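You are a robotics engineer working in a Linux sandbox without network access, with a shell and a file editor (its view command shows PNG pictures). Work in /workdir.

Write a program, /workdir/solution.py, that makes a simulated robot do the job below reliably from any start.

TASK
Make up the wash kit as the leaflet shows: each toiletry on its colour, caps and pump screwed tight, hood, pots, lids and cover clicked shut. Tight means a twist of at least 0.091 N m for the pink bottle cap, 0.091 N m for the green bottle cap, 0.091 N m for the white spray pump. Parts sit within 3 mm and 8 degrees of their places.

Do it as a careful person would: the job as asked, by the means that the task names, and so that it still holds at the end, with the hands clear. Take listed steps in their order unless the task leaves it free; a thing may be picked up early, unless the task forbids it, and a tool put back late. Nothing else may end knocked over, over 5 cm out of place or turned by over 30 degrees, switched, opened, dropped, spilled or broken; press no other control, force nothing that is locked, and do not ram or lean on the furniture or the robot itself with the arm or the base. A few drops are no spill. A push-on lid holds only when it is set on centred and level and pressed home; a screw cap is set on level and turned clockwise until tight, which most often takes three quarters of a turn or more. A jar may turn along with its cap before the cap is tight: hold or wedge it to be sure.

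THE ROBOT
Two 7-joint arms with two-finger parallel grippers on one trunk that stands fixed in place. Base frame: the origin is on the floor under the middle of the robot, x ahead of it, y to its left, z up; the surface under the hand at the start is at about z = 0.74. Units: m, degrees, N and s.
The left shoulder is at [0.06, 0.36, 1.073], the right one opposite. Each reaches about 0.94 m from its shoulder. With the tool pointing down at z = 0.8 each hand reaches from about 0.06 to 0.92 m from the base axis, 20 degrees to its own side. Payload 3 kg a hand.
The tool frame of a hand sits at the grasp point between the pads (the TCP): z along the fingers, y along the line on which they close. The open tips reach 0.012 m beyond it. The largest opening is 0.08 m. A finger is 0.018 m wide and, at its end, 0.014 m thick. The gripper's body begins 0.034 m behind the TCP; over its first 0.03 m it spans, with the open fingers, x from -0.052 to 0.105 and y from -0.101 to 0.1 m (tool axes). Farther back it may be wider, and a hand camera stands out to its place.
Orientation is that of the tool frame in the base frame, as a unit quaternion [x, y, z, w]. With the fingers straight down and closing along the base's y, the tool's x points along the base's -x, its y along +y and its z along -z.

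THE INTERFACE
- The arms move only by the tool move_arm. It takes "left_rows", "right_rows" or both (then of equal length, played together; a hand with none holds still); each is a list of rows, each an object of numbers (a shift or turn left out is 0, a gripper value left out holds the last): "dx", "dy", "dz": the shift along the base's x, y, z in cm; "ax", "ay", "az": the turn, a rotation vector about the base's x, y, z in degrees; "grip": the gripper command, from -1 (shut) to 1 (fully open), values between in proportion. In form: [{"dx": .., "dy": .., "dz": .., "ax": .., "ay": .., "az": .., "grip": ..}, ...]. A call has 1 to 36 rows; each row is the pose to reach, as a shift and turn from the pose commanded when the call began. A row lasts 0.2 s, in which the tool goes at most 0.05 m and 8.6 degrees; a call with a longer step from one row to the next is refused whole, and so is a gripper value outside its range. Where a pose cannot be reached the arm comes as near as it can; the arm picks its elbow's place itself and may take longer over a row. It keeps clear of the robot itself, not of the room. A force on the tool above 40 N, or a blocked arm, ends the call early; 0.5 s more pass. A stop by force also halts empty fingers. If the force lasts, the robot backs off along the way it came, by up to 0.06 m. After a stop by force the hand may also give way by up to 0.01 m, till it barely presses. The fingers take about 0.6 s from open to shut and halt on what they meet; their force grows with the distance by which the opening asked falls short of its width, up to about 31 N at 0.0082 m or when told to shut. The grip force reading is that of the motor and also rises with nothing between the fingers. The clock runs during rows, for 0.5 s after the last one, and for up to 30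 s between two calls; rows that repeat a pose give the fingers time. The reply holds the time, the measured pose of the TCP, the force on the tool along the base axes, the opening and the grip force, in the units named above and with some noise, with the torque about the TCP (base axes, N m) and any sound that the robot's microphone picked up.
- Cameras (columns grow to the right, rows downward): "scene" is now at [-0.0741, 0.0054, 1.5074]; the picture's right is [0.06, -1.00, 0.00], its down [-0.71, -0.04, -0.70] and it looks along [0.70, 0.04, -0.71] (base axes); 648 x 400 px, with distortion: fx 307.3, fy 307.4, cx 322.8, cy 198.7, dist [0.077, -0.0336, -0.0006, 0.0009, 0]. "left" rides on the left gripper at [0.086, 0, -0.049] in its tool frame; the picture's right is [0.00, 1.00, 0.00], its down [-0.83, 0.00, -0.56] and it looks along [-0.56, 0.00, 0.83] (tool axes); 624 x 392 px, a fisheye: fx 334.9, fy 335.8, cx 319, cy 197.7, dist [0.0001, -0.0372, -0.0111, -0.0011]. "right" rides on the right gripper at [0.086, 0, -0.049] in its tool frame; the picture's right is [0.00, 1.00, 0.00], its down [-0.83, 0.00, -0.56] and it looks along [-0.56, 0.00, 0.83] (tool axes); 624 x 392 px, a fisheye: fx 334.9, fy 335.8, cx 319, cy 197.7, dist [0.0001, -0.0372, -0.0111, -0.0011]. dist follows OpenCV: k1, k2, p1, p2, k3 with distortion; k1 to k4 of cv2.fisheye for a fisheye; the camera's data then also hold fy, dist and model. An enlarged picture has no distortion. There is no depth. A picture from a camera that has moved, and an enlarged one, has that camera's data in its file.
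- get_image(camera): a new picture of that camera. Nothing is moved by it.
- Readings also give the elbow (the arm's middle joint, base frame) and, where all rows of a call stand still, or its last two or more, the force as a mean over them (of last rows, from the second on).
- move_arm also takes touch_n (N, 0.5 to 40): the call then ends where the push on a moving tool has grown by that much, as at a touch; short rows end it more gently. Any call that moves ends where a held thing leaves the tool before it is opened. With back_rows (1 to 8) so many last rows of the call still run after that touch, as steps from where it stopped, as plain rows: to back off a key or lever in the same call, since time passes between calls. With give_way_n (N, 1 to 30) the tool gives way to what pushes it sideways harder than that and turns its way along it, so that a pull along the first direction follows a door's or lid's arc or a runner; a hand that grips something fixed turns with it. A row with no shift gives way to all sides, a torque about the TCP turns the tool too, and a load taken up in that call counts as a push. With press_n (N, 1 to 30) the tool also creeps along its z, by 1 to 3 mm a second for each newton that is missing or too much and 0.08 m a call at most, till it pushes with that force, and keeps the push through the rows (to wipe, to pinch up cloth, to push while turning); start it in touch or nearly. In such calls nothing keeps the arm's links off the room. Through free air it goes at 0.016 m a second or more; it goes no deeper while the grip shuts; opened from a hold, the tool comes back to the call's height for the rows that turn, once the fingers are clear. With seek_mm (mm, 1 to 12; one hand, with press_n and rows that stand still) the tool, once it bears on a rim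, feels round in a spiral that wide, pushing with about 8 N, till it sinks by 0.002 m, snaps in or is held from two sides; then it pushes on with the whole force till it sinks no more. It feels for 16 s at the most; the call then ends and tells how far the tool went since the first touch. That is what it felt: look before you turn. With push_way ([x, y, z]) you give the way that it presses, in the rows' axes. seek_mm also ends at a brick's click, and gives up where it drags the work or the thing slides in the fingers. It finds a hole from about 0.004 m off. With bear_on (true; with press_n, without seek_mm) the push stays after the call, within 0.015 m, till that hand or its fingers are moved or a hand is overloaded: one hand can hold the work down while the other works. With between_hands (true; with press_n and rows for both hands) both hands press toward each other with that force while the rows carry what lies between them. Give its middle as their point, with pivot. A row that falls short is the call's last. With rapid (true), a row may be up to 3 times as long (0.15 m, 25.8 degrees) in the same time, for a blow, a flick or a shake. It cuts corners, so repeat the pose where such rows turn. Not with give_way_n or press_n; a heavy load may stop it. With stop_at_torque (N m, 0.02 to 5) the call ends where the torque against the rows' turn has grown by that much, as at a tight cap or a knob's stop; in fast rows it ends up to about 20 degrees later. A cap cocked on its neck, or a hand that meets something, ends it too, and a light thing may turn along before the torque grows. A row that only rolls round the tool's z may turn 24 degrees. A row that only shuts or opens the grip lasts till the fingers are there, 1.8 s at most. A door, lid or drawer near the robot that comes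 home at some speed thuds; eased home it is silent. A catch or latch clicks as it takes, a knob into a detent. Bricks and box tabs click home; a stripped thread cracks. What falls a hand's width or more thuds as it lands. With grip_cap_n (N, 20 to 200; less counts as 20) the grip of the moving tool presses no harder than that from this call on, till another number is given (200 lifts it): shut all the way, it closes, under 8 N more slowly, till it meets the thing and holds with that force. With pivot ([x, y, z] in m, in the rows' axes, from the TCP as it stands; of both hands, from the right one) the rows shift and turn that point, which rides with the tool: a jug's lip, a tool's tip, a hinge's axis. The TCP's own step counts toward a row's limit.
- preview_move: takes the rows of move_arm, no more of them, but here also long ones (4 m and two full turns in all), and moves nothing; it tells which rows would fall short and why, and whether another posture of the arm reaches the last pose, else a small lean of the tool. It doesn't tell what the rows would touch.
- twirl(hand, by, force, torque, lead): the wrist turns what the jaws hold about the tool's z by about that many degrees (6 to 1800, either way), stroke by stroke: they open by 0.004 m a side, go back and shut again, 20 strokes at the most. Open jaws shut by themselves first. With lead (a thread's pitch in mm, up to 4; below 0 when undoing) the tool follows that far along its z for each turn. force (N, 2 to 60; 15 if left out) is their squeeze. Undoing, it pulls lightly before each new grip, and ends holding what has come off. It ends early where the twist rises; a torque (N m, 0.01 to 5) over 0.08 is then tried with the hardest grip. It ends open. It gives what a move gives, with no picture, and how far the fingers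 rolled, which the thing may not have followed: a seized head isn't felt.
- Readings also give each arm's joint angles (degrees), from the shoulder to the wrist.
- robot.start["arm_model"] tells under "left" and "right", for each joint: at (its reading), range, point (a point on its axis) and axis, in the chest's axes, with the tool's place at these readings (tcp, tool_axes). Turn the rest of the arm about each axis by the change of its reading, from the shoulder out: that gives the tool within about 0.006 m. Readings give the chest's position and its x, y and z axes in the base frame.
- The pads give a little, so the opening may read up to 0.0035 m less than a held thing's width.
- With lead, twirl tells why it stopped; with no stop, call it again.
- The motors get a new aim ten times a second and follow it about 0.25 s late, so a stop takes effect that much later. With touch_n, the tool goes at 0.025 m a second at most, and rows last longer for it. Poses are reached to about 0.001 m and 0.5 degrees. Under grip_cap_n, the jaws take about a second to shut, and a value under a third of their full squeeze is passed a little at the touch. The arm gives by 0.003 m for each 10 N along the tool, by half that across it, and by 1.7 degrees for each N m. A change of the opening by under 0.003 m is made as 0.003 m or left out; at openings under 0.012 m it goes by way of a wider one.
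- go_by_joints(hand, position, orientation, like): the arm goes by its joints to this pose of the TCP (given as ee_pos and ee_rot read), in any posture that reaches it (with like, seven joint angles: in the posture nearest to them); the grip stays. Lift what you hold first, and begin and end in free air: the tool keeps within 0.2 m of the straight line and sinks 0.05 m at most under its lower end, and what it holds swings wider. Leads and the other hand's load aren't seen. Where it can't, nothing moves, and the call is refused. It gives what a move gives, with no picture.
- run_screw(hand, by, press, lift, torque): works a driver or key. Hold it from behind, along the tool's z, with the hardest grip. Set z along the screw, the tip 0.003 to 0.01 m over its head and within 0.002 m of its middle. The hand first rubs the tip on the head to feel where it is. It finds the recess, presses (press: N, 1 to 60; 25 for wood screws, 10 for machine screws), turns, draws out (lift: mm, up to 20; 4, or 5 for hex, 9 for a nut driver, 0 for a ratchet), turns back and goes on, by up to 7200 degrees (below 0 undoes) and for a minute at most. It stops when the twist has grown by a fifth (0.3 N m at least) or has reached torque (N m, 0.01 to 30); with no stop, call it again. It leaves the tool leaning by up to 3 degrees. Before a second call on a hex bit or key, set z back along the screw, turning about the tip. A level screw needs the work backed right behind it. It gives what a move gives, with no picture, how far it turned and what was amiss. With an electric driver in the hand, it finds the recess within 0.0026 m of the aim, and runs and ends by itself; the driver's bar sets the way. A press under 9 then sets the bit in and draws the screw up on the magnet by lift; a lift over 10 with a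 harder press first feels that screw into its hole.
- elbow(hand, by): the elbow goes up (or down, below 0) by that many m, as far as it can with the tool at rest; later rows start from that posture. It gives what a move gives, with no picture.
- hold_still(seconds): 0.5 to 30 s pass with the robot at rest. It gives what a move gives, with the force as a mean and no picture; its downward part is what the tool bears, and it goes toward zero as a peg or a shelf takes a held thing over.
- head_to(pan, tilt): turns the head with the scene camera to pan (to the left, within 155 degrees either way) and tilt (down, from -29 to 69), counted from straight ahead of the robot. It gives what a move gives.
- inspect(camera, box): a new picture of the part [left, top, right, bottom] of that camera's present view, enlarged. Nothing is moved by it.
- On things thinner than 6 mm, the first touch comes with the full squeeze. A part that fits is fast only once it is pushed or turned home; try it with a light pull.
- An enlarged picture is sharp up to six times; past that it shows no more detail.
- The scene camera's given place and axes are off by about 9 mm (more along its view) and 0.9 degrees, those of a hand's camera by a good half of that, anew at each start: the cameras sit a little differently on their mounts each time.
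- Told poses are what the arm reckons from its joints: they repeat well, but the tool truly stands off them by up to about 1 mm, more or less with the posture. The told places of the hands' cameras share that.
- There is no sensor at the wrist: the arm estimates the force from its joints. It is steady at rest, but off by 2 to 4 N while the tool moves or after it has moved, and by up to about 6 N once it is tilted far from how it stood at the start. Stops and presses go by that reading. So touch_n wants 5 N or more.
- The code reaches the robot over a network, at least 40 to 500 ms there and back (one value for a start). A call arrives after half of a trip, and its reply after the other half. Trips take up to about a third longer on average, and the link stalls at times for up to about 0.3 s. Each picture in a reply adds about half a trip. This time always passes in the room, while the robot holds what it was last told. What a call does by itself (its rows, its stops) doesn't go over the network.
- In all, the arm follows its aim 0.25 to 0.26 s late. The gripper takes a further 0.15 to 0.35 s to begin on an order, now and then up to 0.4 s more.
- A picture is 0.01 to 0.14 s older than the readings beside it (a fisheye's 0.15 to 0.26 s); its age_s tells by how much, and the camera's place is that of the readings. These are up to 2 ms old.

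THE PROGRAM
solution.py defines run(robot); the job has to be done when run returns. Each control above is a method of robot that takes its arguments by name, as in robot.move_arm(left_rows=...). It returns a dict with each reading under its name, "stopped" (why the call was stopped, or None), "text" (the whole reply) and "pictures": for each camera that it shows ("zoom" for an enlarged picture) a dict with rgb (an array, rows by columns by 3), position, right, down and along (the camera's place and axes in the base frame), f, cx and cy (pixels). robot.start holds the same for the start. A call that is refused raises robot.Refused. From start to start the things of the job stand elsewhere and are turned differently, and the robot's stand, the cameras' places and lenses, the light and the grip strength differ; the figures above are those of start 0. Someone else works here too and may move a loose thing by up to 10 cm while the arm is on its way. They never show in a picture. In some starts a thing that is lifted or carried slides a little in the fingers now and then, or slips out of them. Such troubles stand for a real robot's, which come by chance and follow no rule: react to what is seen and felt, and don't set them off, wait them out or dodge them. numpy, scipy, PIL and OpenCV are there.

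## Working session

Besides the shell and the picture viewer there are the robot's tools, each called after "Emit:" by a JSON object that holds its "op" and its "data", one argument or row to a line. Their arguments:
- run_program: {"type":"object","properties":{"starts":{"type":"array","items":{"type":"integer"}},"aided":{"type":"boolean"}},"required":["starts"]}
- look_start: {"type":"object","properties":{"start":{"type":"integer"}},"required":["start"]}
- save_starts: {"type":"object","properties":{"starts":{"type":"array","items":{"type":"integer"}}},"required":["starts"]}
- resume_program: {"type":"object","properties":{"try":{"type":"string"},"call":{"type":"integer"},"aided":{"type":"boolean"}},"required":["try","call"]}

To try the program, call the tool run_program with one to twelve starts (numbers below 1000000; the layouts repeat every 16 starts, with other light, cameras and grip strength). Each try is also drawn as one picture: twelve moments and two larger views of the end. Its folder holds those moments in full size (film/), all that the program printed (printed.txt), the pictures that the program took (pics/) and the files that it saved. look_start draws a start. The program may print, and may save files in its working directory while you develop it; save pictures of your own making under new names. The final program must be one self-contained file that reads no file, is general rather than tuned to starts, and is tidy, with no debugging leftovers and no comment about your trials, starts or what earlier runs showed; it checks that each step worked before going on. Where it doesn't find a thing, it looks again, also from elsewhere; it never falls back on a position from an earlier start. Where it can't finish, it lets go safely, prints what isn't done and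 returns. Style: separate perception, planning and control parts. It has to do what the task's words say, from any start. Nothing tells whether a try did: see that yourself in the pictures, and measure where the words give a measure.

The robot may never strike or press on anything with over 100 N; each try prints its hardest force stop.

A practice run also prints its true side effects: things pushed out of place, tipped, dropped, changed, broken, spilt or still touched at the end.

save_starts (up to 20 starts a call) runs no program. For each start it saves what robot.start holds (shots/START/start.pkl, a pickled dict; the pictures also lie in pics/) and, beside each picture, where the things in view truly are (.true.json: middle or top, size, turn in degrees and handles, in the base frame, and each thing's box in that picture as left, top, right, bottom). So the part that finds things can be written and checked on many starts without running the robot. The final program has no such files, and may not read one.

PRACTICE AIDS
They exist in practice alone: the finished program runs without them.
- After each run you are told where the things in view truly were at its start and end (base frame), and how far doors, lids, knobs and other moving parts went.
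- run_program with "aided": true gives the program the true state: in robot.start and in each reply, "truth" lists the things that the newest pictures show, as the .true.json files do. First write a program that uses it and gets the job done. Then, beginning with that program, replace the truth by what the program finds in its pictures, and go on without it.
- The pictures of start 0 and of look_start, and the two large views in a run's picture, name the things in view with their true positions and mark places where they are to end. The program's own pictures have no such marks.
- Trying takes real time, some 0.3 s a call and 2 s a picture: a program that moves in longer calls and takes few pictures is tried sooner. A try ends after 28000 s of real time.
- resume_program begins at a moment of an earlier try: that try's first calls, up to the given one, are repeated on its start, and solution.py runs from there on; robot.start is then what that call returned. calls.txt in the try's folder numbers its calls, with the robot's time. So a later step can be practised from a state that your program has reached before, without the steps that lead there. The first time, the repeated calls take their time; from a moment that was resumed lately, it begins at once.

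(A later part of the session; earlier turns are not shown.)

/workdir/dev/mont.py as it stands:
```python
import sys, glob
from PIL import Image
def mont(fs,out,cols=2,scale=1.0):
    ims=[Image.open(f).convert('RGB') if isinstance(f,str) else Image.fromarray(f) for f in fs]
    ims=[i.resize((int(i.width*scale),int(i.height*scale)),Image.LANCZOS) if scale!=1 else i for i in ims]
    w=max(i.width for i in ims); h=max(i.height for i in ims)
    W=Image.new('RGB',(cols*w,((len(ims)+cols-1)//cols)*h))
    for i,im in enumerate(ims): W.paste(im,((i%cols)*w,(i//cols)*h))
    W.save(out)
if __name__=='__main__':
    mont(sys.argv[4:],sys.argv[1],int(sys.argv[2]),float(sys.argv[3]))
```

```bash
cd /workdir; cat src/3_planning.py src/4_control.py
```

```text
# ======================================================================================
# Planning
# ======================================================================================

DOWN = np.diag([-1.0, 1.0, -1.0])
TIP, FINGER_HALF = 13.0, 9.0
RELEASE = 7.0
CAMERA_PLACE, CAMERA_SLANT = np.array([86.0, 0.0, -49.0]), 34.06
UPPER_ARM, FOREARM, WRIST_OFFSET, HAND_LENGTH = 326.6, 392.8, 88.0, 207.0
BODY = np.array([  # boxes in the tool's frame, for y > 0: x from, to; y from, to; z from, to
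    (-19, 19, -102, 102, -48, -34), (-24, 24, -102, 102, -66, -48), (-32, 32, -102, 102, -126, -66),
    (-53, -24, -21, 21, -77, -39), (72, 110, -15, 15, -86, -46), (24, 91, -7, 7, -104, -68),
    (-48, 48, -48, 48, -280, -100)], float)
FINGER = np.array([(-9, 9, 0, 14, -7, 8), (-10.5, 10.5, 0, 20, -16, -7), (-10.5, 10.5, 0, 26.5, -35, -16)], float)


def attitude(heading, pitch=0.0, roll=0.0):
    """The tool's axes. At heading 0 the camera is on the robot's side; pitch turns the fingers away from it."""
    return turn("ZYX", (heading, -pitch, roll)) @ DOWN


def angles_of(tool):
    return Rotation.from_matrix(tool[:3, :3] @ DOWN).as_euler("ZYX", degrees=True) * (1, -1, 1)


def hand_boxes(opening):
    return np.vstack([BODY, FINGER + np.array([0, 0, 1, 1, 0, 0]) * opening / 2])


def finger_points(opening):
    boxes = FINGER + np.array([0, 0, 1, 1, 0, 0]) * opening / 2
    points = surface([block(z0, z1 + (TIP - z1) * (z1 > 0), x1, (y1 - y0) / 2, (0, (y0 + y1) / 2)) for _, x1, y0, y1, z0, z1 in boxes], 1.5)
    return np.vstack([points, points * (1, -1, 1)])


def box_gaps(points, boxes):
    """The distance of each point to the nearest box; below 0 inside one."""
    gaps = np.maximum(boxes[:, 0::2] - points[:, None], points[:, None] - boxes[:, 1::2])
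    return (np.linalg.norm(np.maximum(gaps, 0), axis=2) + np.minimum(gaps.max(axis=2), 0)).min(axis=1)


class Reach:
    """What an arm can do, with its elbow up."""

    def __init__(self, sign):
        self.sign, self.shoulder = sign, np.array([60.0, 360.0 * sign, 1073.0])

    def bearing(self, place):
        return np.degrees(np.arctan2(*(place - self.shoulder)[1::-1]))

    def posture(self, tool):
        """How far the wrist is from the shoulder, its roll from mid-range, and its bend."""
        axis = tool[:3, 2]
        hinge = tool[:3, 3] - HAND_LENGTH * axis - self.shoulder
        across = np.r_[hinge[:2], 0] / np.linalg.norm(hinge[:2])
        for _ in range(5):
            wrist = hinge - WRIST_OFFSET * across
            span, level = np.linalg.norm(wrist), np.linalg.norm(wrist[:2])
            corner = np.arccos(min(1.0, (span ** 2 + FOREARM ** 2 - UPPER_ARM ** 2) / (2 * span * FOREARM)))
            slope = np.arctan2(wrist[2], level) - corner - np.radians(12)
            forearm = np.r_[np.cos(slope) * wrist[:2] / level, np.sin(slope)]
            aside = forearm - (forearm @ axis) * axis
            across = across + 2 * aside / np.linalg.norm(aside)
            across = across - (across @ axis) * axis
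            across /= np.linalg.norm(across)
        roll = np.degrees(np.arctan2(across @ tool[:3, 1], -across @ tool[:3, 0]))
        return span, wrap(roll - 45 * self.sign), np.degrees(np.arcsin(np.linalg.norm(aside)))

    def cost(self, tool):
        span, roll, bend = self.posture(tool)
        if span > 714 or abs(roll) > 150 or bend < 9:
            return np.inf
        return 3 * ramp(span, 680, 714) ** 2 + 3 * ramp(abs(roll), 100, 150) ** 2 + 3 * ramp(bend, 25, 9) ** 2

    def unwound(self, tool):
        """The tool's angles, with the heading counted the way that the wrist turns to get there."""
        angles = angles_of(tool)
        near = self.bearing(tool[:3, 3]) - self.posture(tool)[1] - 45 * self.sign
        angles[0] = near + wrap(angles[0] - near)
        return angles

    def between(self, start, end, fractions):
        first, last = self.unwound(start), self.unwound(end)
        return [make_pose(start[:3, 3] + f * (end - start)[:3, 3], attitude(*first + f * (last - first))) for f in fractions]

    def sweep(self, start, end):
        """The length of a move, and the angle that it turns."""
        return distance(start, end), abs(self.unwound(end) - self.unwound(start)).sum()


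class Obstacles:
    """Points on things, and the table."""

    def __init__(self, points, table):
        self.points, self.table = points, table

    def near(self, place, radius):
        return Obstacles(self.points[np.linalg.norm(self.points[:, :2] - place[:2], axis=1) < radius], self.table)

    def gap(self, frame, boxes, enough=30.0):
        """How far boxes in a frame (mirrored in its y) are from the nearest thing."""
        up = frame[2, :3] * (1, -np.sign(frame[2, 1]), 1)
        lowest = frame[2, 3] + np.minimum(boxes[:, 0::2] * up, boxes[:, 1::2] * up).sum(axis=1).min()
        local = apply(inverse(frame), self.points[self.points[:, 2] > lowest - enough])
        local[:, 1] = abs(local[:, 1])
        local = local[((local > boxes[:, 0::2].min(axis=0) - enough) & (local < boxes[:, 1::2].max(axis=0) + enough)).all(axis=1)]
        return min(box_gaps(local, boxes).min(initial=enough), lowest - self.table)

    def hand_gap(self, tool, opening, lifts=(0,), enough=8.0):
        """The least room round the hand as it comes straight down to a pose."""
        boxes, least = hand_boxes(opening), enough
        for lift in lifts:
            least = min(least, self.gap(raised(tool, lift), boxes, enough))
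            if least < 0:
                break
        return least

    def shade(self, eye, points):
        """The share of the points that cannot be seen from a place."""
        rays = points - eye
        lengths = np.linalg.norm(rays, axis=1)
        along = (self.points - eye) @ (rays / lengths[:, None]).T
        aside = ((self.points - eye) ** 2).sum(axis=1)[:, None] - along ** 2
        return ((aside < 9) & (along > 0) & (along < lengths - 5)).any(axis=0).mean()


def cheapest(options, cost, most=1):
    """The best of (least cost, option) pairs by a further cost, which is worked out only where it can matter."""
    best = []
    for least, option in sorted(options, key=lambda pair: pair[0]):
        if least == np.inf or len(best) >= most and least >= best[most - 1][0]:
            break
        best = sorted(best + [(least + cost(option), option)], key=lambda pair: pair[0])
    return [pair for pair in best[:most] if pair[0] < np.inf]


def room_cost(gap, wanted=6.0, least=0.5):
    return 12 * ramp(gap, wanted, 0) ** 2 if gap >= least else np.inf


def viewpoint(target, heading, slant, span):
    """The tool's pose at which its camera looks at a point, slant degrees off the vertical."""
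    axes = attitude(heading, slant - CAMERA_SLANT)
    along = np.array([-np.sin(np.radians(CAMERA_SLANT)), 0, np.cos(np.radians(CAMERA_SLANT))])
    return make_pose(target - axes @ (span * along + CAMERA_PLACE), axes)


def plan_look(reach, obstacles, points, heading, slant, span, screens=None):
    """A free pose, near the one asked for, from which the points can be seen past the screens."""
    target = points.mean(axis=0)
    obstacles, screens = obstacles.near(target, span + 250), (screens or obstacles).near(target, span)
    options = []
    for swing, lean, farther in itertools.product(range(-180, 180, 20), (0, -12, 10), (0, 35, 80)):
        tool = viewpoint(target, heading + swing, slant + lean, span + farther)
        options.append((abs(swing) / 40 + abs(lean) / 12 + farther / 50 + reach.cost(tool), tool))

    def cost(tool):
        return (room_cost(obstacles.hand_gap(tool, 80, enough=18), 18, 10)
                + 8 * screens.shade(apply(tool, CAMERA_PLACE), points[::max(1, len(points) // 16)]))

    best = cheapest(options, cost)
    if not best:
        raise Trouble("there is no place to look from")
    return best[0][1]


def plan_way(reach, obstacles, start, end, opening, load=None, margin=12.0):
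    """Up, across and down, as low as is clear. load: the box of what is held, and its pose in the tool's frame."""
    length, angle = reach.sweep(start, end)
    fractions = np.linspace(0, 1, int(max(length / 20, angle / 10)) + 2)

    def clear(tool):
        if load and obstacles.gap(tool @ load[1], load[0], margin) < margin:
            return False
        return obstacles.hand_gap(tool, opening, enough=margin) >= margin

    low = min(start[2, 3], end[2, 3])
    for height in np.arange(low, low + 330, 10):
        corners = [raised(pose, max(height - pose[2, 3], 0)) for pose in (start, end)]
        if all(clear(tool) for tool in reach.between(*corners, fractions)):
            return corners + [end]
    raise Trouble("there is no free way")


@dataclass
class Hold:
    """A way to take a thing. spots: where the fingertips come down to, in its own frame; turns: headings
    of the hand in that frame; drop: how far above its seat it has to be let go for the fingers to fit."""
    width: float
    spots: tuple
    turns: tuple = (0,)
    pitches: tuple = (0,)
    drop: float = 0.0
    play: float = 14.0


@dataclass
class Transfer:
    """grasp: the tool in the thing's frame; spins: the turns about its axis that are applied at its source and goal."""
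    hold: Hold
    grasp: np.ndarray
    spins: tuple


def fingertips_at(point, heading, pitch):
    """The tool's pose at which the lowest edge of the fingers is at a point."""
    axes = attitude(heading, pitch)
    corner = axes @ (FINGER_HALF * np.sign(pitch), 0, TIP)
    contact = axes @ (0.7 * FINGER_HALF * np.clip(pitch / 25, -1, 1), 0, TIP)
    return make_pose(point - np.r_[contact[:2], corner[2]], axes)


def best_spin(reach, obstacles, pose, period, grasp, opening):
    """Of the turns that leave a thing looking the same, the one at which a grasp is easiest, after its cost."""
    def tool(spin):
        return pose @ upright(yaw=spin) @ grasp

    options = [(reach.cost(tool(spin)) + abs(wrap(angles_of(tool(spin))[0] - reach.bearing(pose[:3, 3]))) / 200, spin)
               for spin in range(0, 360, period or 15)]
    best = cheapest(options, lambda spin: room_cost(obstacles.hand_gap(tool(spin), opening, (0, 12, 25, 40, 60, 85))))
    return best[0] if best else (np.inf, 0)


def plan_transfers(reach, obstacles, source, goal, period, holds):
    """Ways to take a thing from one pose to another, best first."""
    options = [(abs(pitch) / 15 + hold.drop / 5 + k / 10, Transfer(hold, fingertips_at(np.array(spot), heading, pitch), ()))
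               for hold in holds for k, spot in enumerate(hold.spots) for heading in hold.turns for pitch in hold.pitches]
    at_source, at_goal = obstacles.near(source[:3, 3], 330), obstacles.near(goal[:3, 3], 330)

    def cost(way):
        put = best_spin(reach, at_goal, raised(goal, way.hold.drop), period, way.grasp, way.hold.width + RELEASE)
        take = best_spin(reach, at_source, source, period, way.grasp, way.hold.width + way.hold.play) if put[0] < np.inf else put
        way.spins = take[1], put[1]
        return take[0] + put[0]

    return [way for _, way in cheapest(options, cost, 3)]


def plan_push(reach, obstacles, top, opening):
    """The tool's poses, best first, at which its fingertips bear on a point."""
    options = []
    for heading, pitch in itertools.product(range(0, 360, 15), (0, 15, -15, 25, -25, 35, -35)):
        axes = attitude(heading, pitch)
        tool = make_pose(top - axes @ (FINGER_HALF * np.sign(pitch), 0, TIP), axes)
        options.append((reach.cost(tool) + abs(pitch) / 15 + abs(wrap(heading - reach.bearing(top))) / 200, tool))
    obstacles = obstacles.near(top, 330)
    return [tool for _, tool in cheapest(options, lambda tool: room_cost(obstacles.hand_gap(tool, opening, (-3, 12, 25, 40, 60))), 3)]


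BEARINGS = np.array([np.cos(np.radians(np.arange(0, 360, 2))), np.sin(np.radians(np.arange(0, 360, 2)))])


def footprint(shape, *poses):
    """How far a thing, swept through poses, reaches along each bearing."""
    return np.max([(apply(pose, shape.points)[:, :2] @ BEARINGS).max(axis=0) for pose in poses], axis=0)


def floor_gap(first, second):
    """The distance between footprints; below 0 where they overlap."""
    return (-first - np.roll(second, BEARINGS.shape[1] // 2, axis=-1)).max(axis=-1)


def free_spots(reach, shape, pose, footprints, room=32.0):
    """Poses on the table, the nearest first, at which a thing stands clear of all others."""
    grid = np.array(list(itertools.product(range(550, 800, 10), reach.sign * np.arange(-60, 560, 10))), float)
    grid = grid[np.linalg.norm(grid - reach.shoulder[:2], axis=1) < 740]
    shifts = grid - pose[:2, 3]
    prints = footprint(shape, pose) + shifts @ BEARINGS
    gaps = np.min([floor_gap(prints, other) for other in footprints], axis=0)
    costs = np.linalg.norm(shifts, axis=1) - 3 * np.minimum(gaps, 80)
    return [upright(*shifts[k]) @ pose for k in np.argsort(costs) if gaps[k] > room]


def rack_goal(reach, rack):
    """Where the rack has to be drawn for the long divider, its farthest, to be in reach."""
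    for pull in range(0, 150, 5):
        goal = rack @ upright(y=-pull)
        if reach.posture(goal @ fingertips_at(np.array([0, RACK_PITCH, 16]), 0, 0))[0] < 706:
            break
    return goal


def case_goal(reaches, case, fixed, loose, reserved):
    """A pose near the case's own at which both hands reach all of it, with few things in the way."""
    def strain(pose):
        spans = [reach.posture(fingertips_at(apply(pose, (*CELLS[cell], 70)), 0, 0))[0]
                 for reach, cell in zip(reaches, ("blue", "pink"))]
        return sum(12 * ramp(span, 675, 715) ** 2 + 100 * (span > 708) for span in spans) + (wrap(yaw_of(pose) + 90) / 15) ** 2

    def hindrance(pose):
        swept = footprint(CASE, case, pose)
        if min(floor_gap(footprint(CASE, pose), other) for other in fixed + [reserved]) < 12:
            return np.inf
        return (sum(np.inf for other in fixed if floor_gap(swept, other) < 3)
                + sum(2 for other in loose if floor_gap(swept, other) < 8))

    options = [(strain(case) - 2, case)]
    for x, y, yaw in itertools.product(range(630, 720, 10), range(-45, 46, 15), range(-104, -75, 7)):
        pose = upright(x, y, case[2, 3], yaw)
        options.append((strain(pose) + offset(pose, case) / 60 + abs(wrap(yaw - yaw_of(case))) / 40, pose))
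    best = cheapest(options, hindrance)
    return best[0][1] if best else case


class World:
    """Where the things are. The poses of those in the case are kept relative to it."""

    def __init__(self):
        self.poses, self.packed, self.scenery = {}, set(), np.zeros((0, 3))

    def put(self, name, pose):
        if name == "case":
            for part in self.packed:
                self.poses[part] = pose @ inverse(self.poses["case"]) @ self.poses[part]
        self.poses[name] = pose

    def cloud(self, *without):
        return np.vstack([self.scenery] + [apply(pose, SHAPES[name].points) for name, pose in self.poses.items() if name not in without])

    def footprints(self, *without):
        return {name: footprint(SHAPES[name], pose) for name, pose in self.poses.items() if name not in without}
# ======================================================================================
# Control
# ======================================================================================

DEAD_BAND = np.array([0.65, 0.65, 0.65, 0.3, 0.3, 0.3])


class Dropped(Trouble):
    """What the hand held has left it."""


class Arm:
    """One arm with its gripper and camera."""

    def __init__(self, robot, side):
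        self.robot, self.side = robot, side
        self.reach = Reach(1 if side == "left" else -1)
        self.read(robot.start)
        self.camera = Camera(robot.start["pictures"][side], self.pose)
        self.aim, self.table = self.pose, NOMINAL_TABLE

    def read(self, reply):
        def value(name):
            return np.array(reply[f"{self.side}_{name}"], float)

        self.pose = make_pose(1000 * value("ee_pos"), Rotation.from_quat(value("ee_rot")).as_matrix())
        self.width, self.force, self.torque = 1000 * float(value("gripper_width")), value("wrist_force"), value("wrist_torque")
        self.reply, self.stopped = reply, reply["stopped"]

    def reckon(self, aim):
        """Keeps track of the commanded pose, which the arm follows within a dead band."""
        gap = 0.9 * np.clip(np.r_[(aim - self.pose)[:3, 3], turn_between(self.pose, aim)], -DEAD_BAND, DEAD_BAND)
        self.aim = make_pose(self.pose[:3, 3] + gap[:3], twist(gap)[:3, :3] @ self.pose[:3, :3])

    def row(self, pose):
        steps = (*(pose - self.aim)[:3, 3] / 10, *turn_between(self.aim, pose))
        return dict(zip(("dx", "dy", "dz", "ax", "ay", "az"), map(float, steps)))

    def play(self, poses, opening=None, wait=0, **options):
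        rows = [self.row(pose) for pose in poses]
        if opening is not None:
            rows[wait]["grip"] = float(np.clip(opening / 40 - 1, -1, 1))
        self.read(self.robot.move_arm(**{f"{self.side}_rows": rows}, **options))
        self.reckon(poses[-1])
        if any("out of reach" in key for key in self.reply):
            raise Trouble(f"the {self.side} hand fell short")

    def can_reach(self, corners):
        poses = [pose for start, end in zip([self.aim] + corners, corners)
                 for pose in self.reach.between(start, end, np.linspace(0, 1, 2 + int(self.reach.sweep(start, end)[1] / 60))[1:])]
        reply = self.robot.preview_move(**{f"{self.side}_rows": [self.row(pose) for pose in poses]})
        return not any("fall short" in key for key in reply)

    def move(self, *corners, speed=200.0, opening=None):
        """Goes through poses in straight, eased lines, in free air. The fingers move from the first pose on."""
        poses, wait = [], None
        for start, end in zip((self.aim,) + corners, corners):
            length, angle = self.reach.sweep(start, end)
            if length + angle > 0.05:
                count = int(np.ceil(max(length / speed * 5, angle / 7.5) + 1.05))
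                pace = np.minimum(np.minimum(np.arange(1, count + 1), np.arange(count, 0, -1)), 2.0)
                poses += self.reach.between(start, end, np.cumsum(pace) / pace.sum())
            wait = len(poses) if wait is None else wait
        poses.append(corners[-1])
        for first in range(0, len(poses), 36):
            self.play(poses[first:first + 36], opening if first <= wait < first + 36 else None, wait - first)
            if self.stopped:
                raise Trouble(f"the {self.side} hand was stopped: {self.stopped}")

    def settle(self, pose, within=0.35):
        """Comes up to a pose afresh until the dead band leaves the tool close to it."""
        for attempt in range(6):
            if offset(self.pose, pose) < within:
                break
            self.play([upright(*3 * turn("z", 45 + 90 * attempt)[:2, 0], 3) @ pose, pose, pose])

    def feel(self, level, speed=12.0, force=6.0):
        """Goes straight down to a level, or until it touches. Tells whether it touched."""
        depth = self.aim[2, 3] - level
        count = int(np.clip(np.ceil(depth / speed * 5), 1, 36))
        self.play([raised(self.aim, -depth * (k + 1) / count) for k in range(count)], touch_n=force)
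        return bool(self.stopped)

    def grip(self, opening):
        self.play([self.aim], opening)

    def press(self, force, seconds=1.6):
        """Pushes straight down. Tells whether something clicked."""
        self.play([self.aim] * int(5 * seconds), press_n=force, push_way=[0, 0, -1])
        return "click" in self.reply["text"]

    def look(self, points):
        """An enlarged picture that holds the points."""
        reply = self.robot.inspect(camera=self.side, box=self.camera.box_round(self.pose, points))
        return View(reply["pictures"]["zoom"], self.camera)
```

```bash
cd /workdir; cat src/5_job.py dev/devrun.py; cat dev/tp.py
```

```text
# ======================================================================================
# The job
# ======================================================================================

ANY_TURN = tuple(range(0, 360, 15))
LEANS = (0, 15, -15, 25, -25, 35, -35, 45, -45)
WALL_HOLDS = [Hold(3, ((0, -53.5, 16), (-54, -53.5, 16), (54, -53.5, 16)), (0, 180), (0, 15, -15), play=16),
              Hold(3, ((-80.5, -27, 16), (80.5, -27, 16), (-80.5, 27, 16), (80.5, 27, 16)), (90, 270), (0, 15, -15), play=16)]
BOTTLE_HOLDS = [Hold(20, ((0, 0, 63.5),), ANY_TURN, (0, 15, -15))]
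HOLDS = {
    **{SHAPES[f"{colour} bottle"]: BOTTLE_HOLDS for colour in ("pink", "green", "blue")},
    **{SHAPES[f"{colour} cap"]: [Hold(27.4, ((0, 0, 6),))] for colour in ("pink", "green")},
    SHAPES["hood"]: [Hold(23.6, ((0, 0, 7),))],
    SHAPES["orange pot"]: [Hold(36.4, ((0, 0, 21),), pitches=LEANS), Hold(43, ((0, 0, 15),), pitches=LEANS, drop=6)],
    SHAPES["purple pot"]: [Hold(43, ((0, 0, 9),), pitches=LEANS)],
    SHAPES["pot lid"]: [Hold(43.4, ((0, 0, 3),), pitches=LEANS)],
    NOZZLE: [Hold(20, ((0, 0, 7),))],
    PUMP: [Hold(27.4, ((0, 0, 56),))],
    HOLDER: [Hold(40.6, ((0, 0, 10),), pitches=LEANS, drop=11)],
    SOAP: [Hold(32.8, ((0, 0, 12.5),), pitches=LEANS, drop=6.5)],
    SOAP_LID: [Hold(56.8, ((0, 0, 13),), (45,), LEANS, drop, play=12) for drop in (0, 4, 8, 12)],
    TUBE: [Hold(2.5, ((0, 0, 83),), play=20)],
    COVER: [Hold(13, ((0, 0, 100.5),), play=20)],
    LONG_DIVIDER: [Hold(4, ((0, 0, 8), (14, 0, 8), (-14, 0, 8)), (0,))],
    SHORT_DIVIDER: [Hold(4, ((20, 0, 8), (-20, 0, 8)), (0,))],
}
SEARCH_ORDER = ("cover", "pink bottle", "green bottle", "blue bottle", "long divider", "first short divider",
                "second short divider", "tube", "orange pot", "purple pot", "pot lid", "soap holder", "soap lid", "soap",
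                "pump", "pink cap", "green cap", "hood", "first nozzle", "second nozzle")
SURVEY = ((730, 0, -20, 34), (620, 130, 0, 25), (640, 370, 0, 25), (830, 290, 0, 30))
CALIBRATION = ((70, 40, 260, 0), (20, 48, 290, 0), (0, 34, 340, 130), (0, 34, 340, -130),
               (-40, 25, 240, 0), (-85, 42, 270, 0), (-130, 25, 250, 0), (-175, 10, 260, 0))


def surroundings(points, margin):
    """The corners of an upright prism that holds the points with a margin."""
    low, high = points.min(axis=0), points.max(axis=0)
    around = np.vstack([points[:, :2] + margin * way for way in BEARINGS.T[::15]])
    around = cv2.convexHull(around.astype(np.float32))[:, 0]
    return np.vstack([np.c_[around, np.full(len(around), z)] for z in (low[2], high[2] + margin / 2)])


class Job:
    def __init__(self, robot):
        self.left, self.right = Arm(robot, "left"), Arm(robot, "right")
        self.world, self.busy = World(), None
        self.held = None

    # ---------------------------------------------------------------- moving about

    def obstacles(self, arm, *without):
        return Obstacles(self.world.cloud(*without), arm.table)

    def use(self, arm):
        """Makes way for an arm by parking the other."""
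        if self.busy not in (None, arm):
            self.park(self.busy)
        self.busy = arm
        return arm

    def park(self, arm):
        self.travel(arm, make_pose((470, 420 * arm.reach.sign, 1000), DOWN))

    def travel(self, arm, goal, opening=None, margin=12.0):
        load = self.held and (SHAPES[self.held[0]].box, self.held[1])
        obstacles = self.obstacles(arm, *self.held[:1]) if self.held else self.obstacles(arm)
        arm.move(*plan_way(arm.reach, obstacles, arm.aim, goal, max(arm.width, opening or 0), load, margin), opening=opening)

    def fly(self, arm, goal):
        """Moves high above a table that has not been surveyed."""
        height = max(arm.aim[2, 3], goal[2, 3])
        arm.move(raised(arm.aim, height - arm.aim[2, 3]), raised(goal, height - goal[2, 3]), goal)

    # ---------------------------------------------------------------- looking

    def overview(self, arm, x, y, heading, slant):
        self.fly(arm, viewpoint(np.array([x, y, arm.table]), heading, slant, 400))
        return arm.look(rectangle(arm.table + 20, 150, 150, (x, y)))

    def calibration_views(self, arm, case):
        high = Obstacles(np.zeros((0, 3)), arm.table + 115)
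        corners, views = apply(case, CASE.corners), []
        for swing, slant, span, aside in CALIBRATION:
            heading = arm.reach.bearing(case[:3, 3]) + swing * arm.reach.sign
            self.fly(arm, plan_look(arm.reach, high, corners + aside * attitude(heading)[:, 1], heading, slant, span))
            views.append(arm.look(surroundings(corners, 18)))
        return views

    def calibrate(self, arm, views, slack):
        for first in (True, False):
            sightings = [(view, detect_case(view, arm.table, 15 if first else 1)) for view in views]
            sightings = [(view, s) for view, s in sightings if s and s.support > 0.75]
            if len(sightings) < 4:
                raise Trouble("the case is not seen well enough")
            case, error = calibrate(arm.camera, sightings, arm.table, slack)
            arm.table = case[2, 3]
        note("calibrated", arm.side, len(sightings), case, error, arm.camera.mount_error[:3, 3], arm.camera.focus)
        return case

    def identify(self, views, names, level):
        """Looks for things in views, and notes those that are borne out."""
        for name in names:
            shape = SHAPES[name]
            self.world.poses.pop(name, None)
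            clutter, taken = self.world.cloud("cover"), self.world.footprints("rack", "stand").values()
            places = []
            for sighting in sorted((s for view in views for s in detect(view, shape, level + RACK_HEIGHT.get(shape, 0))),
                                   key=lambda s: -s.support):
                print_ = footprint(shape, sighting.pose)
                if (sighting.support > 0.55 and 480 < sighting.pose[0, 3] < 980 and all(offset(sighting.pose, p) > 5 for p in places)
                        and all(floor_gap(print_, other) > -3 for other in taken)):
                    places.append(sighting.pose)
            best = max((confirm(views, shape, pose, clutter) for pose in places[:6]), key=lambda s: s.support, default=None)
            note("  identified", name, best and best.pose, best and best.support)
            if best and best.support > 0.62:
                self.world.put(name, best.pose)

    def place_boards(self, level):
        poses = self.world.poses
        long, shorts = poses["long divider"], [poses[f"{which} short divider"] for which in ("first", "second")]
        rack = long if apply(inverse(long), shorts[0][:3, 3])[1] < 0 else long @ upright(yaw=180)
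        poses["rack"] = raised(rack @ upright(y=-RACK_PITCH), level - rack[2, 3])
        along = poses["pump"][:2, 3] - (poses["first nozzle"][:2, 3] + poses["second nozzle"][:2, 3]) / 2
        poses["stand"] = upright(*poses["pump"][:2, 3], level, np.degrees(np.arctan2(along[1], along[0]))) @ upright(x=-67)

    def survey(self):
        views = {}
        for arm in (self.right, self.left):
            sign = arm.reach.sign
            self.use(arm)
            wide = [self.overview(arm, x, y * sign, heading * sign, slant) for x, y, heading, slant in SURVEY[::-1]]
            case = detect_case(wide[-1], arm.table, 15)
            views[arm] = wide, self.calibration_views(arm, case.pose)
            self.world.put("case", self.calibrate(arm, wide + views[arm][1], 3))
            self.fly(arm, make_pose((470, 420 * sign, 1000), DOWN))
        wide = views[self.left][0] + views[self.right][0]
        level = (self.left.table + self.right.table) / 2
        self.world.scenery = leaflet_points(wide, level)
        self.identify(wide, SEARCH_ORDER, level)
        self.place_boards(level)
        for arm in (self.right, self.left):
            self.touch_table(self.use(arm))
            self.world.put("case", self.calibrate(arm, sum(views[arm], []), 0.1))

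    def touch_table(self, arm):
        spots = free_spots(arm.reach, SOAP, upright(640, 100 * arm.reach.sign, arm.table), self.world.footprints().values(), 15)
        for spot in spots[:40:4]:
            for tool in plan_push(arm.reach, self.obstacles(arm), spot[:3, 3] + (0, 0, 5), 0)[:1]:
                self.travel(arm, tool, 0)
                if arm.feel(tool[2, 3] - 11, 8):
                    corner = apply(arm.pose, [(x, 0, TIP) for x in (-FINGER_HALF, FINGER_HALF)])
                    note("touched", arm.side, corner[:, 2].min(), arm.table, spot)
                    arm.table = corner[:, 2].min()
                return

    def view_of(self, arm, name, heading=None, slant=CAMERA_SLANT, margin=14.0):
        shape, pose = SHAPES[name], self.world.poses[name]
        corners = apply(pose, shape.corners)
        heading = arm.reach.bearing(pose[:3, 3]) if heading is None else heading
        obstacles = self.obstacles(arm)
        tool = plan_look(arm.reach, obstacles, corners, heading, slant, max(150, 2.2 * shape.radius), self.obstacles(arm, name, "case"))
        self.travel(arm, tool)
        return arm.look(surroundings(corners, margin))

    def measure(self, arm, name, heading=None):
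        """Finds a thing's exact pose from close by."""
        shape = SHAPES[name]
        view = self.view_of(arm, name, heading)
        guess = self.world.poses[name]
        if name not in self.world.packed:
            guess = raised(guess, arm.table + RACK_HEIGHT.get(shape, 0) - guess[2, 3])
        clutter = self.world.cloud(*[name] * (name != "case"))
        sighting = fit_shape(view, shape, guess, standing(shape), 5, clutter)
        note("  measured", name, sighting.pose, sighting.support, "moved", (inverse(guess) @ sighting.pose)[:3, 3], view=view, sighting=sighting)
        if sighting.support < 0.5:
            raise Trouble(f"the {name} is not where it was")
        self.world.put(name, sighting.pose)
        return sighting.pose

    # ---------------------------------------------------------------- handling

    def plan(self, arm, name, goal, holds, period):
        source = self.world.poses[name]
        for way in plan_transfers(arm.reach, self.obstacles(arm, name), source, goal, period, holds):
            take, put = (pose @ upright(yaw=spin) @ way.grasp for pose, spin in zip((source, goal), way.spins))
            if arm.can_reach([raised(take, 100), take, raised(take, 100), raised(put, 100), put]):
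                note("  plan", name, "take", angles_of(take), "put", angles_of(put), "at", way.grasp[:3, 3], "drop", way.hold.drop)
                return way
        raise Trouble(f"there is no way to take the {name}")

    def take(self, arm, name, way):
        """Closes the fingers on a thing, and notes how it sits in them."""
        pose = self.world.poses[name] @ upright(yaw=way.spins[0])
        tool = pose @ way.grasp
        self.travel(arm, raised(tool, 25), way.hold.width + way.hold.play)
        arm.move(raised(tool, 12), speed=100)
        if arm.feel(tool[2, 3], 25, 8):
            raise Trouble(f"the fingers met something beside the {name}")
        error = apply(inverse(tool), arm.pose[:3, 3])
        arm.grip(0)
        note("  took", name, "error", error, arm=arm)
        if not way.hold.width - 3.5 < arm.width < way.hold.width + 2.5:
            raise Trouble(f"the fingers did not close on the {name}")
        self.held = name, upright(-error[0], 0, -error[2]) @ inverse(way.grasp)

    def let_go(self, arm, opening):
        name, in_hand = self.held
        self.world.put(name, arm.pose @ in_hand)
        arm.grip(opening)
        self.held = None

    def check_hold(self, arm):
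        """Looks at what the hand holds, and notes how it sits now."""
        name, in_hand = self.held
        shape, pose = SHAPES[name], arm.pose @ in_hand
        view = arm.look(surroundings(apply(pose, shape.corners), 8))
        tool = view.told @ inverse(arm.camera.told_mount)
        sighting = fit_shape(view, shape, tool @ in_hand, (2, 1, 2, 0.5, 2, 1), 3, apply(tool, finger_points(arm.width)), tool[:3, :3])
        seen = inverse(tool) @ sighting.pose
        note("  in hand", name, sighting.support, "shift", apply(seen, shape.middle) - apply(in_hand, shape.middle), turn_between(in_hand, seen),
             view=view, sighting=sighting)

    def drag(self, arm, name, goal, holds):
        way = self.plan(arm, name, goal, holds, 360)
        self.take(arm, name, way)
        tool = goal @ way.grasp
        arm.move(raised(tool, arm.aim[2, 3] - tool[2, 3]), speed=50)
        note("  dragged", arm=arm)
        self.let_go(arm, way.hold.width + way.hold.play)

    def insert(self, arm, goal, entry, drop=0.0):
        """Lowers what is held onto a pose. Tells how far above that it came to rest."""
        tool = goal @ inverse(self.held[1])
        self.travel(arm, raised(tool, entry + 20))
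        self.check_hold(arm)
        arm.move(raised(tool, entry + 3), speed=80)
        arm.settle(raised(tool, entry + 3))
        note("  over", (arm.pose - tool)[:3, 3], turn_between(tool, arm.pose))
        arm.feel(tool[2, 3] + (drop or -3))
        note("  lowered", (arm.pose - tool)[:3, 3], turn_between(tool, arm.pose), arm=arm)
        return arm.pose[2, 3] - tool[2, 3] - drop

    # ---------------------------------------------------------------- steps

    def set_aside(self, name, keep_free):
        arm = self.use(self.left if self.world.poses[name][1, 3] > 0 else self.right)
        source = self.measure(arm, name)
        goal = free_spots(arm.reach, SHAPES[name], source, [*self.world.footprints(name).values(), *keep_free])[0]
        way = self.plan(arm, name, goal, HOLDS[SHAPES[name]], SHAPES[name].period)
        self.take(arm, name, way)
        self.insert(arm, goal @ upright(yaw=way.spins[1]), 0)
        self.let_go(arm, way.hold.width + RELEASE)

    def arrange(self):
        """Brings the case, and the long divider on its rack, within easy reach."""
        world = self.world
        self.rack_home = world.poses["rack"]
        drawn = rack_goal(self.left.reach, self.rack_home)
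        prints = world.footprints("case")
        loose = {name: p for name, p in prints.items() if name in SEARCH_ORDER and SHAPES[name] not in RACK_HEIGHT and name != "cover"}
        fixed = [prints["cover"], prints["stand"], prints["rack"]]
        goal = case_goal((self.left.reach, self.right.reach), world.poses["case"], fixed, loose.values(), footprint(RACK, drawn))
        sweeps = [footprint(CASE, world.poses["case"], goal), footprint(RACK, self.rack_home, drawn)]
        note("arrange: case", world.poses["case"], "->", goal, "rack pull", offset(drawn, self.rack_home))
        for name, print_ in loose.items():
            if min(floor_gap(print_, sweep) for sweep in sweeps) < 8:
                self.set_aside(name, sweeps)
        if goal is not world.poses["case"]:
            self.drag(self.use(self.left), "case", goal, WALL_HOLDS)
        self.shift_rack(drawn)

    def shift_rack(self, goal):
        world, arm = self.world, self.left
        change = goal @ inverse(world.poses["rack"])
        if offset(goal, world.poses["rack"]) > 1:
            names = [name for name in SHAPES if "divider" in name and name not in world.packed]
            nearest = min(names, key=lambda name: apply(inverse(goal), world.poses[name][:3, 3])[1])
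            start = self.measure(self.use(arm), nearest)
            self.drag(arm, nearest, change @ start, [Hold(4, ((0, 0, 8),), (0, 180), (0, 15, -15))])
            for name in names + ["rack"]:
                if name != nearest:
                    world.put(name, change @ world.poses[name])

    def fit_divider(self, name, seat):
        arm = self.use(self.left)
        goal = self.measure(arm, "case") @ seat
        self.measure(arm, name)
        way = self.plan(arm, name, goal, HOLDS[SHAPES[name]], 180)
        self.take(arm, name, way)
        self.insert(arm, goal @ upright(yaw=way.spins[1]), RIM - FLOOR)
        self.let_go(arm, way.hold.width + way.hold.play)
        self.world.packed.add(name)

    def steps(self):
        return [self.survey, self.arrange,
                lambda: self.fit_divider("long divider", upright(z=FLOOR)),
                lambda: self.shift_rack(self.rack_home),
                lambda: self.fit_divider("first short divider", upright(-27, 0, FLOOR, 90)),
                lambda: self.fit_divider("second short divider", upright(27, 0, FLOOR, 90)),
                ]


# ---- development only
import pickle, time, traceback, os
np.set_printoptions(precision=2, suppress=True, linewidth=220)
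class Counting:
    def __init__(self, robot, n): self.r, self.n, self.start, self.Refused = robot, n, robot.start, robot.Refused
    def __getattr__(self, name):
        f = getattr(self.r, name)
        def call(**kw):
            self.n += 1
            return f(**kw)
        return call
ROBOT = None; PICS = []
def fmt(v):
    if isinstance(v, np.ndarray) and v.shape == (4, 4): return '(%.1f %.1f %.1f y%.1f t%.1f)' % (*v[:3, 3], yaw_of(v), tilt_of(v))
    if isinstance(v, (float, np.floating)): return '%.2f' % v
    if isinstance(v, np.ndarray): return '[' + ' '.join('%.1f' % x for x in v.ravel()) + ']'
    return str(v)
def note(*a, arm=None, view=None, sighting=None):
    line = '#%d ' % (ROBOT.n if ROBOT else 0) + ' '.join(fmt(v) for v in a)
    if arm:
        r = arm.reply
        ex = [l[:110] for l in r['text'].split('\n') if l and not l.startswith(('left_', 'right_', 'chest', 'head', 'time_s', 'left joints allow', 'right joints allow', 'stops so far'))]
        ex = [('touch' if 'as much as was asked' in l else l) for l in ex]
        line += ' | w%.1f f%s tq%s %s' % (arm.width, fmt(arm.force), np.round(arm.torque, 3), ex or '')
    print(line)
    if view is not None:
        im = view.picture['rgb'].copy()
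        if sighting is not None and sighting.edges is not None:
            e = sighting.edges; m = abs(e.misfit(view, sighting.pose)) < max(.4, 1.6 / view.scale(sighting.pose[:3, 3]))
            for q, ok, s in zip(view.project(apply(sighting.pose, e.points)), m, e.strength):
                cv2.circle(im, tuple(np.rint(q).astype(int)), 2, (0, 255, 255) if ok and s > .5 else (255, 0, 0), -1)
        cv2.putText(im, '#%d' % ROBOT.n, (5, 25), 0, .8, (255, 0, 255), 2)
        cv2.imwrite('fit%04d.jpg' % ROBOT.n, im[..., ::-1])
def save(job, k):
    keep = [(a, a.robot) for a in (job.left, job.right)]
    for a, _ in keep: a.robot = None
    d = dict(job.__dict__); d['busy'] = job.busy and job.busy.side
    for side in ('left', 'right'):
        arm = d[side]; d[side] = {**arm.__dict__, 'reach': None, 'camera': dict(arm.camera.__dict__)}
    d['world'] = dict(job.world.__dict__)
    pickle.dump((d, k, ROBOT.n), open('ck%02d.pkl' % k, 'wb'))
    for a, r in keep: a.robot = r
def restore(robot, path):
    global ROBOT
    d, k, n = pickle.load(open(path, 'rb')); ROBOT = Counting(robot, n)
    job = Job.__new__(Job); job.__dict__.update(d)
    for side in ('left', 'right'):
        arm = Arm.__new__(Arm); arm.__dict__.update(d[side]); arm.robot = ROBOT; arm.reach = Reach(1 if side == 'left' else -1)
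        arm.camera = Camera.__new__(Camera); arm.camera.__dict__.update(d[side]['camera']); setattr(job, side, arm)
    job.world = World(); job.world.__dict__.update(d['world']); job.busy = d['busy'] and getattr(job, d['busy'])
    return job, k
def run(robot):
    global ROBOT
    if RESUME: job, first = restore(robot, RESUME)
    else: ROBOT = Counting(robot, 0); job, first = Job(ROBOT), 0
    for k, step in enumerate(job.steps()):
        if first <= k <= LAST:
            t = time.process_time()
            try: step()
            except Exception: print(traceback.format_exc()[-900:]); break
            save(job, k + 1); print('== step', k, 'done; resume', k + 1, 'at call', ROBOT.n, 'cpu %.0f' % (time.process_time() - t))
    if 'EXTRA' in globals(): EXTRA(job)
import sys,pickle,time,json; sys.path.insert(0,'/workdir'); sys.path.insert(0,'/workdir/dev')
import glob
src=''.join(open(f).read() for f in sorted(glob.glob('/workdir/src/[0-9]*.py')))
open('/tmp/sol_now.py','w').write(src); sys.path.insert(0,'/tmp')
from sol_now import *
from mont import mont
from PIL import Image
np.set_printoptions(precision=2,suppress=True,linewidth=200)
def draw(view,sight,im=None):
    im=view.picture['rgb'].copy() if im is None else im
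    if sight is not None and sight.edges is not None:
        e=sight.edges; m=abs(e.misfit(view,sight.pose))<max(.4,1.6/view.scale(sight.pose[:3,3]))
        for q,ok,s in zip(view.project(apply(sight.pose,e.points)),m,e.strength): cv2.circle(im,tuple(np.rint(q).astype(int)),2,(0,255,255) if ok and s>.5 else (255,0,0),-1)
    return im
def show(T): return '%.2f %.2f %.2f y%.2f t%.1f'%(*T[:3,3],yaw_of(T),tilt_of(T))
def load(f):
    f=f.replace('.png','')
    p=json.load(open(f+'.json')); p={k:(np.array(v) if isinstance(v,list) else v) for k,v in p.items()}; p['rgb']=np.array(Image.open(f+'.png').convert('RGB')); return p
```

```bash
cd /workdir; cat runs/016_start1/printed.txt; cat runs/016_start1/calls.txt | tail -20; ls runs/016_start1
```

```text
#24 calibrated right 10 (696.6 -18.0 739.1 y-86.4 t0.0) 0.18 [2.7 -1.0 8.5] 1.00
#50 calibrated left 10 (696.5 -18.5 739.1 y-86.3 t0.0) 0.12 [9.3 4.0 -10.2] 1.00
#51   identified cover (810.1 -337.9 739.1 y-97.5 t0.0) 0.87
#51   identified pink bottle (801.7 49.8 739.0 y-90.0 t0.0) 0.86
#51   identified green bottle (830.5 147.3 738.9 y-90.0 t0.0) 0.89
#51   identified blue bottle (725.6 236.1 738.9 y-90.0 t0.0) 0.84
#51   identified long divider (896.0 296.4 746.9 y-93.0 t0.0) 0.82
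#51   identified first short divider (815.8 300.7 746.9 y-93.0 t0.0) 0.71
#51   identified second short divider (855.5 298.7 746.9 y-93.3 t0.0) 0.67
#51   identified tube (716.1 451.1 739.1 y-81.1 t0.0) 0.75
#51   identified orange pot (635.6 144.7 739.0 y-90.0 t0.0) 0.94
#51   identified purple pot (641.0 369.2 739.0 y-90.0 t0.0) 0.87
#51   identified pot lid (677.8 -440.6 739.0 y-90.0 t0.0) 0.87
#51   identified soap holder (558.1 181.3 739.1 y-90.8 t0.0) 0.87
#51   identified soap lid (813.6 -50.8 739.1 y-90.8 t0.0) 0.92
#51   identified soap (669.5 233.0 739.0 y-95.0 t0.0) 0.96
#51   identified pump (691.7 -345.8 751.1 y-90.0 t0.0) 0.86
#51   identified pink cap (584.5 -106.5 739.1 y-90.0 t0.0) 0.93
#51   identified green cap (565.6 -176.2 739.1 y-90.0 t0.0) 0.87
#51   identified hood (613.5 -236.5 739.0 y-90.0 t0.0) 0.92
#51   identified first nozzle (676.7 -210.7 747.1 y-90.0 t0.0) 0.96
#51   identified second nozzle (683.6 -267.9 747.1 y-90.0 t0.0) 0.94
#54 touched right 739.50 739.12 (550.0 -10.0 739.1 y0.0 t0.0)
#54 calibrated right 10 (696.6 -18.0 739.3 y-86.4 t0.0) 0.18 [2.7 -0.9 8.3] 1.00
#57 touched left 739.38 739.07 (550.0 70.0 739.1 y0.0 t0.0)
#57 calibrated left 10 (696.5 -18.5 739.2 y-86.4 t0.0) 0.12 [9.2 4.1 -10.3] 1.00
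== step 0 done; resume 1 at call 57 cpu 22
#57 arrange: case (696.5 -18.5 739.2 y-86.4 t0.0) -> (670.0 0.0 739.2 y-90.0 t0.0) rack pull 55.00
#59   measured blue bottle (725.2 236.3 739.0 y-90.0 t0.0) 0.77 moved [-0.2 -0.4 -0.3]
#60   plan blue bottle take [-15.0 0.0 -0.0] put [-15.0 0.0 -0.0] at [0.0 0.0 76.5] drop 0.00
#64   took blue bottle error [-0.4 0.4 -0.6] | w18.6 f[0.3 -0.7 1.0] tq[0.02 0.04 0.07] 
#66   in hand blue bottle 0.86 shift [-0.9 0.1 -0.4] [0.2 -1.0 0.0]
#68   over [-0.2 0.1 3.3] [-0.0 -0.3 -0.2]
#69   lowered [0.1 -0.5 -0.3] [-0.0 -0.3 -0.2] | w18.6 f[0.2 0.7 1.5] tq[-0.03 -0.03 -0.05] ['touch']
#71   plan case take [3.6 -0.0 0.0] put [0.0 -0.0 0.0] at [-80.5 -27.0 29.0] drop 0.00
#75   took case error [-0.1 0.5 -0.3] | w2.6 f[-0.7 0.4 1.5] tq[-0.03  0.08 -0.15] 
#76   dragged | w2.6 f[1.1 -0.5 2.4] tq[ 0.07  0.21 -0.06] 
#79   measured first short divider (815.8 300.7 746.9 y-93.0 t0.0) 0.77 moved [-0.0 0.0 -0.3]
#80   plan first short divider take [-93.0 -0.0 0.0] put [-93.0 -0.0 0.0] at [0.0 0.0 21.0] drop 0.00
#84   took first short divider error [-0.0 -0.5 0.1] | w3.5 f[1.0 0.5 1.9] tq[-0.07  0.06  0.  ] 
#85   dragged | w3.5 f[0.3 0.4 0.4] tq[ 0.04  0.08 -0.03] 
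== step 1 done; resume 2 at call 86 cpu 1
#88   measured case (670.3 0.7 739.0 y-90.0 t0.4) 0.98 moved [-0.8 0.5 -0.2]
#90   measured long divider (841.1 298.8 747.0 y-93.2 t0.0) 0.66 moved [0.6 0.1 -0.2]
#91   plan long divider take [-93.2 0.0 0.0] put [-90.0 0.3 0.1] at [0.0 0.0 21.0] drop 0.00
#95   took long divider error [0.0 -0.1 -0.5] | w3.0 f[-0.1 0.6 1.1] tq[-0.04 -0.02 -0.06] 
#97   in hand long divider 1.00 shift [-3.1 -1.1 4.3] [1.8 -5.7 -0.9]
#101   over [-0.0 0.1 23.1] [-0.2 -0.0 0.2]
#102   lowered [0.3 0.2 -0.2] [-0.1 0.0 0.2] | w3.0 f[1.2 0.6 1.6] tq[-0.06  0.13 -0.05] ['touch']
== step 2 done; resume 3 at call 103 cpu 0
#105   measured first short divider (760.4 304.0 746.9 y-93.1 t0.0) 0.78 moved [-0.8 -0.5 -0.3]
Traceback (most recent call last):
  File "solution.py", line 1365, in run
    try: step()
         ~~~~^^
  File "solution.py", line 1301, in <lambda>
    lambda: self.shift_rack(self.rack_home),
            ~~~~~~~~~~~~~~~^^^^^^^^^^^^^^^^
  File "solution.py", line 1283, in shift_rack
    self.drag(arm, nearest, change @ start, [Hold(4, ((0, 0, 8),), (0, 180), (0, 15, -15))])
    ~~~~~~~~~^^^^^^^^^^^^^^^^^^^^^^^^^^^^^^^^^^^^^^^^^^^^^^^^^^^^^^^^^^^^^^^^^^^^^^^^^^^^^^^
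  File "solution.py", line 1228, in drag
    way = self.plan(arm, name, goal, holds, 360)
  File "solution.py", line 1193, in plan
    raise Trouble(f"there is no way to take the {name}")
<run_path>.Trouble: there is no way to take the first short divider

86 171.0 s move_arm
87 174.5 s move_arm
88 174.7 s inspect
89 177.8 s move_arm
90 178.0 s inspect
91 178.4 s preview_move
92 181.9 s move_arm
93 183.2 s move_arm
94 184.6 s move_arm
95 185.9 s move_arm
96 190.3 s move_arm
97 190.5 s inspect
98 192.1 s move_arm
99 193.4 s move_arm
100 194.9 s move_arm
101 196.2 s move_arm
102 199.3 s move_arm
103 200.6 s move_arm
104 205.2 s move_arm
105 205.4 s inspect
calls.txt
ck01.pkl
ck02.pkl
ck03.pkl
film
film.png
fit0059.jpg
fit0066.jpg
fit0079.jpg
fit0088.jpg
fit0090.jpg
fit0097.jpg
fit0105.jpg
pics
printed.txt
solution.py
```

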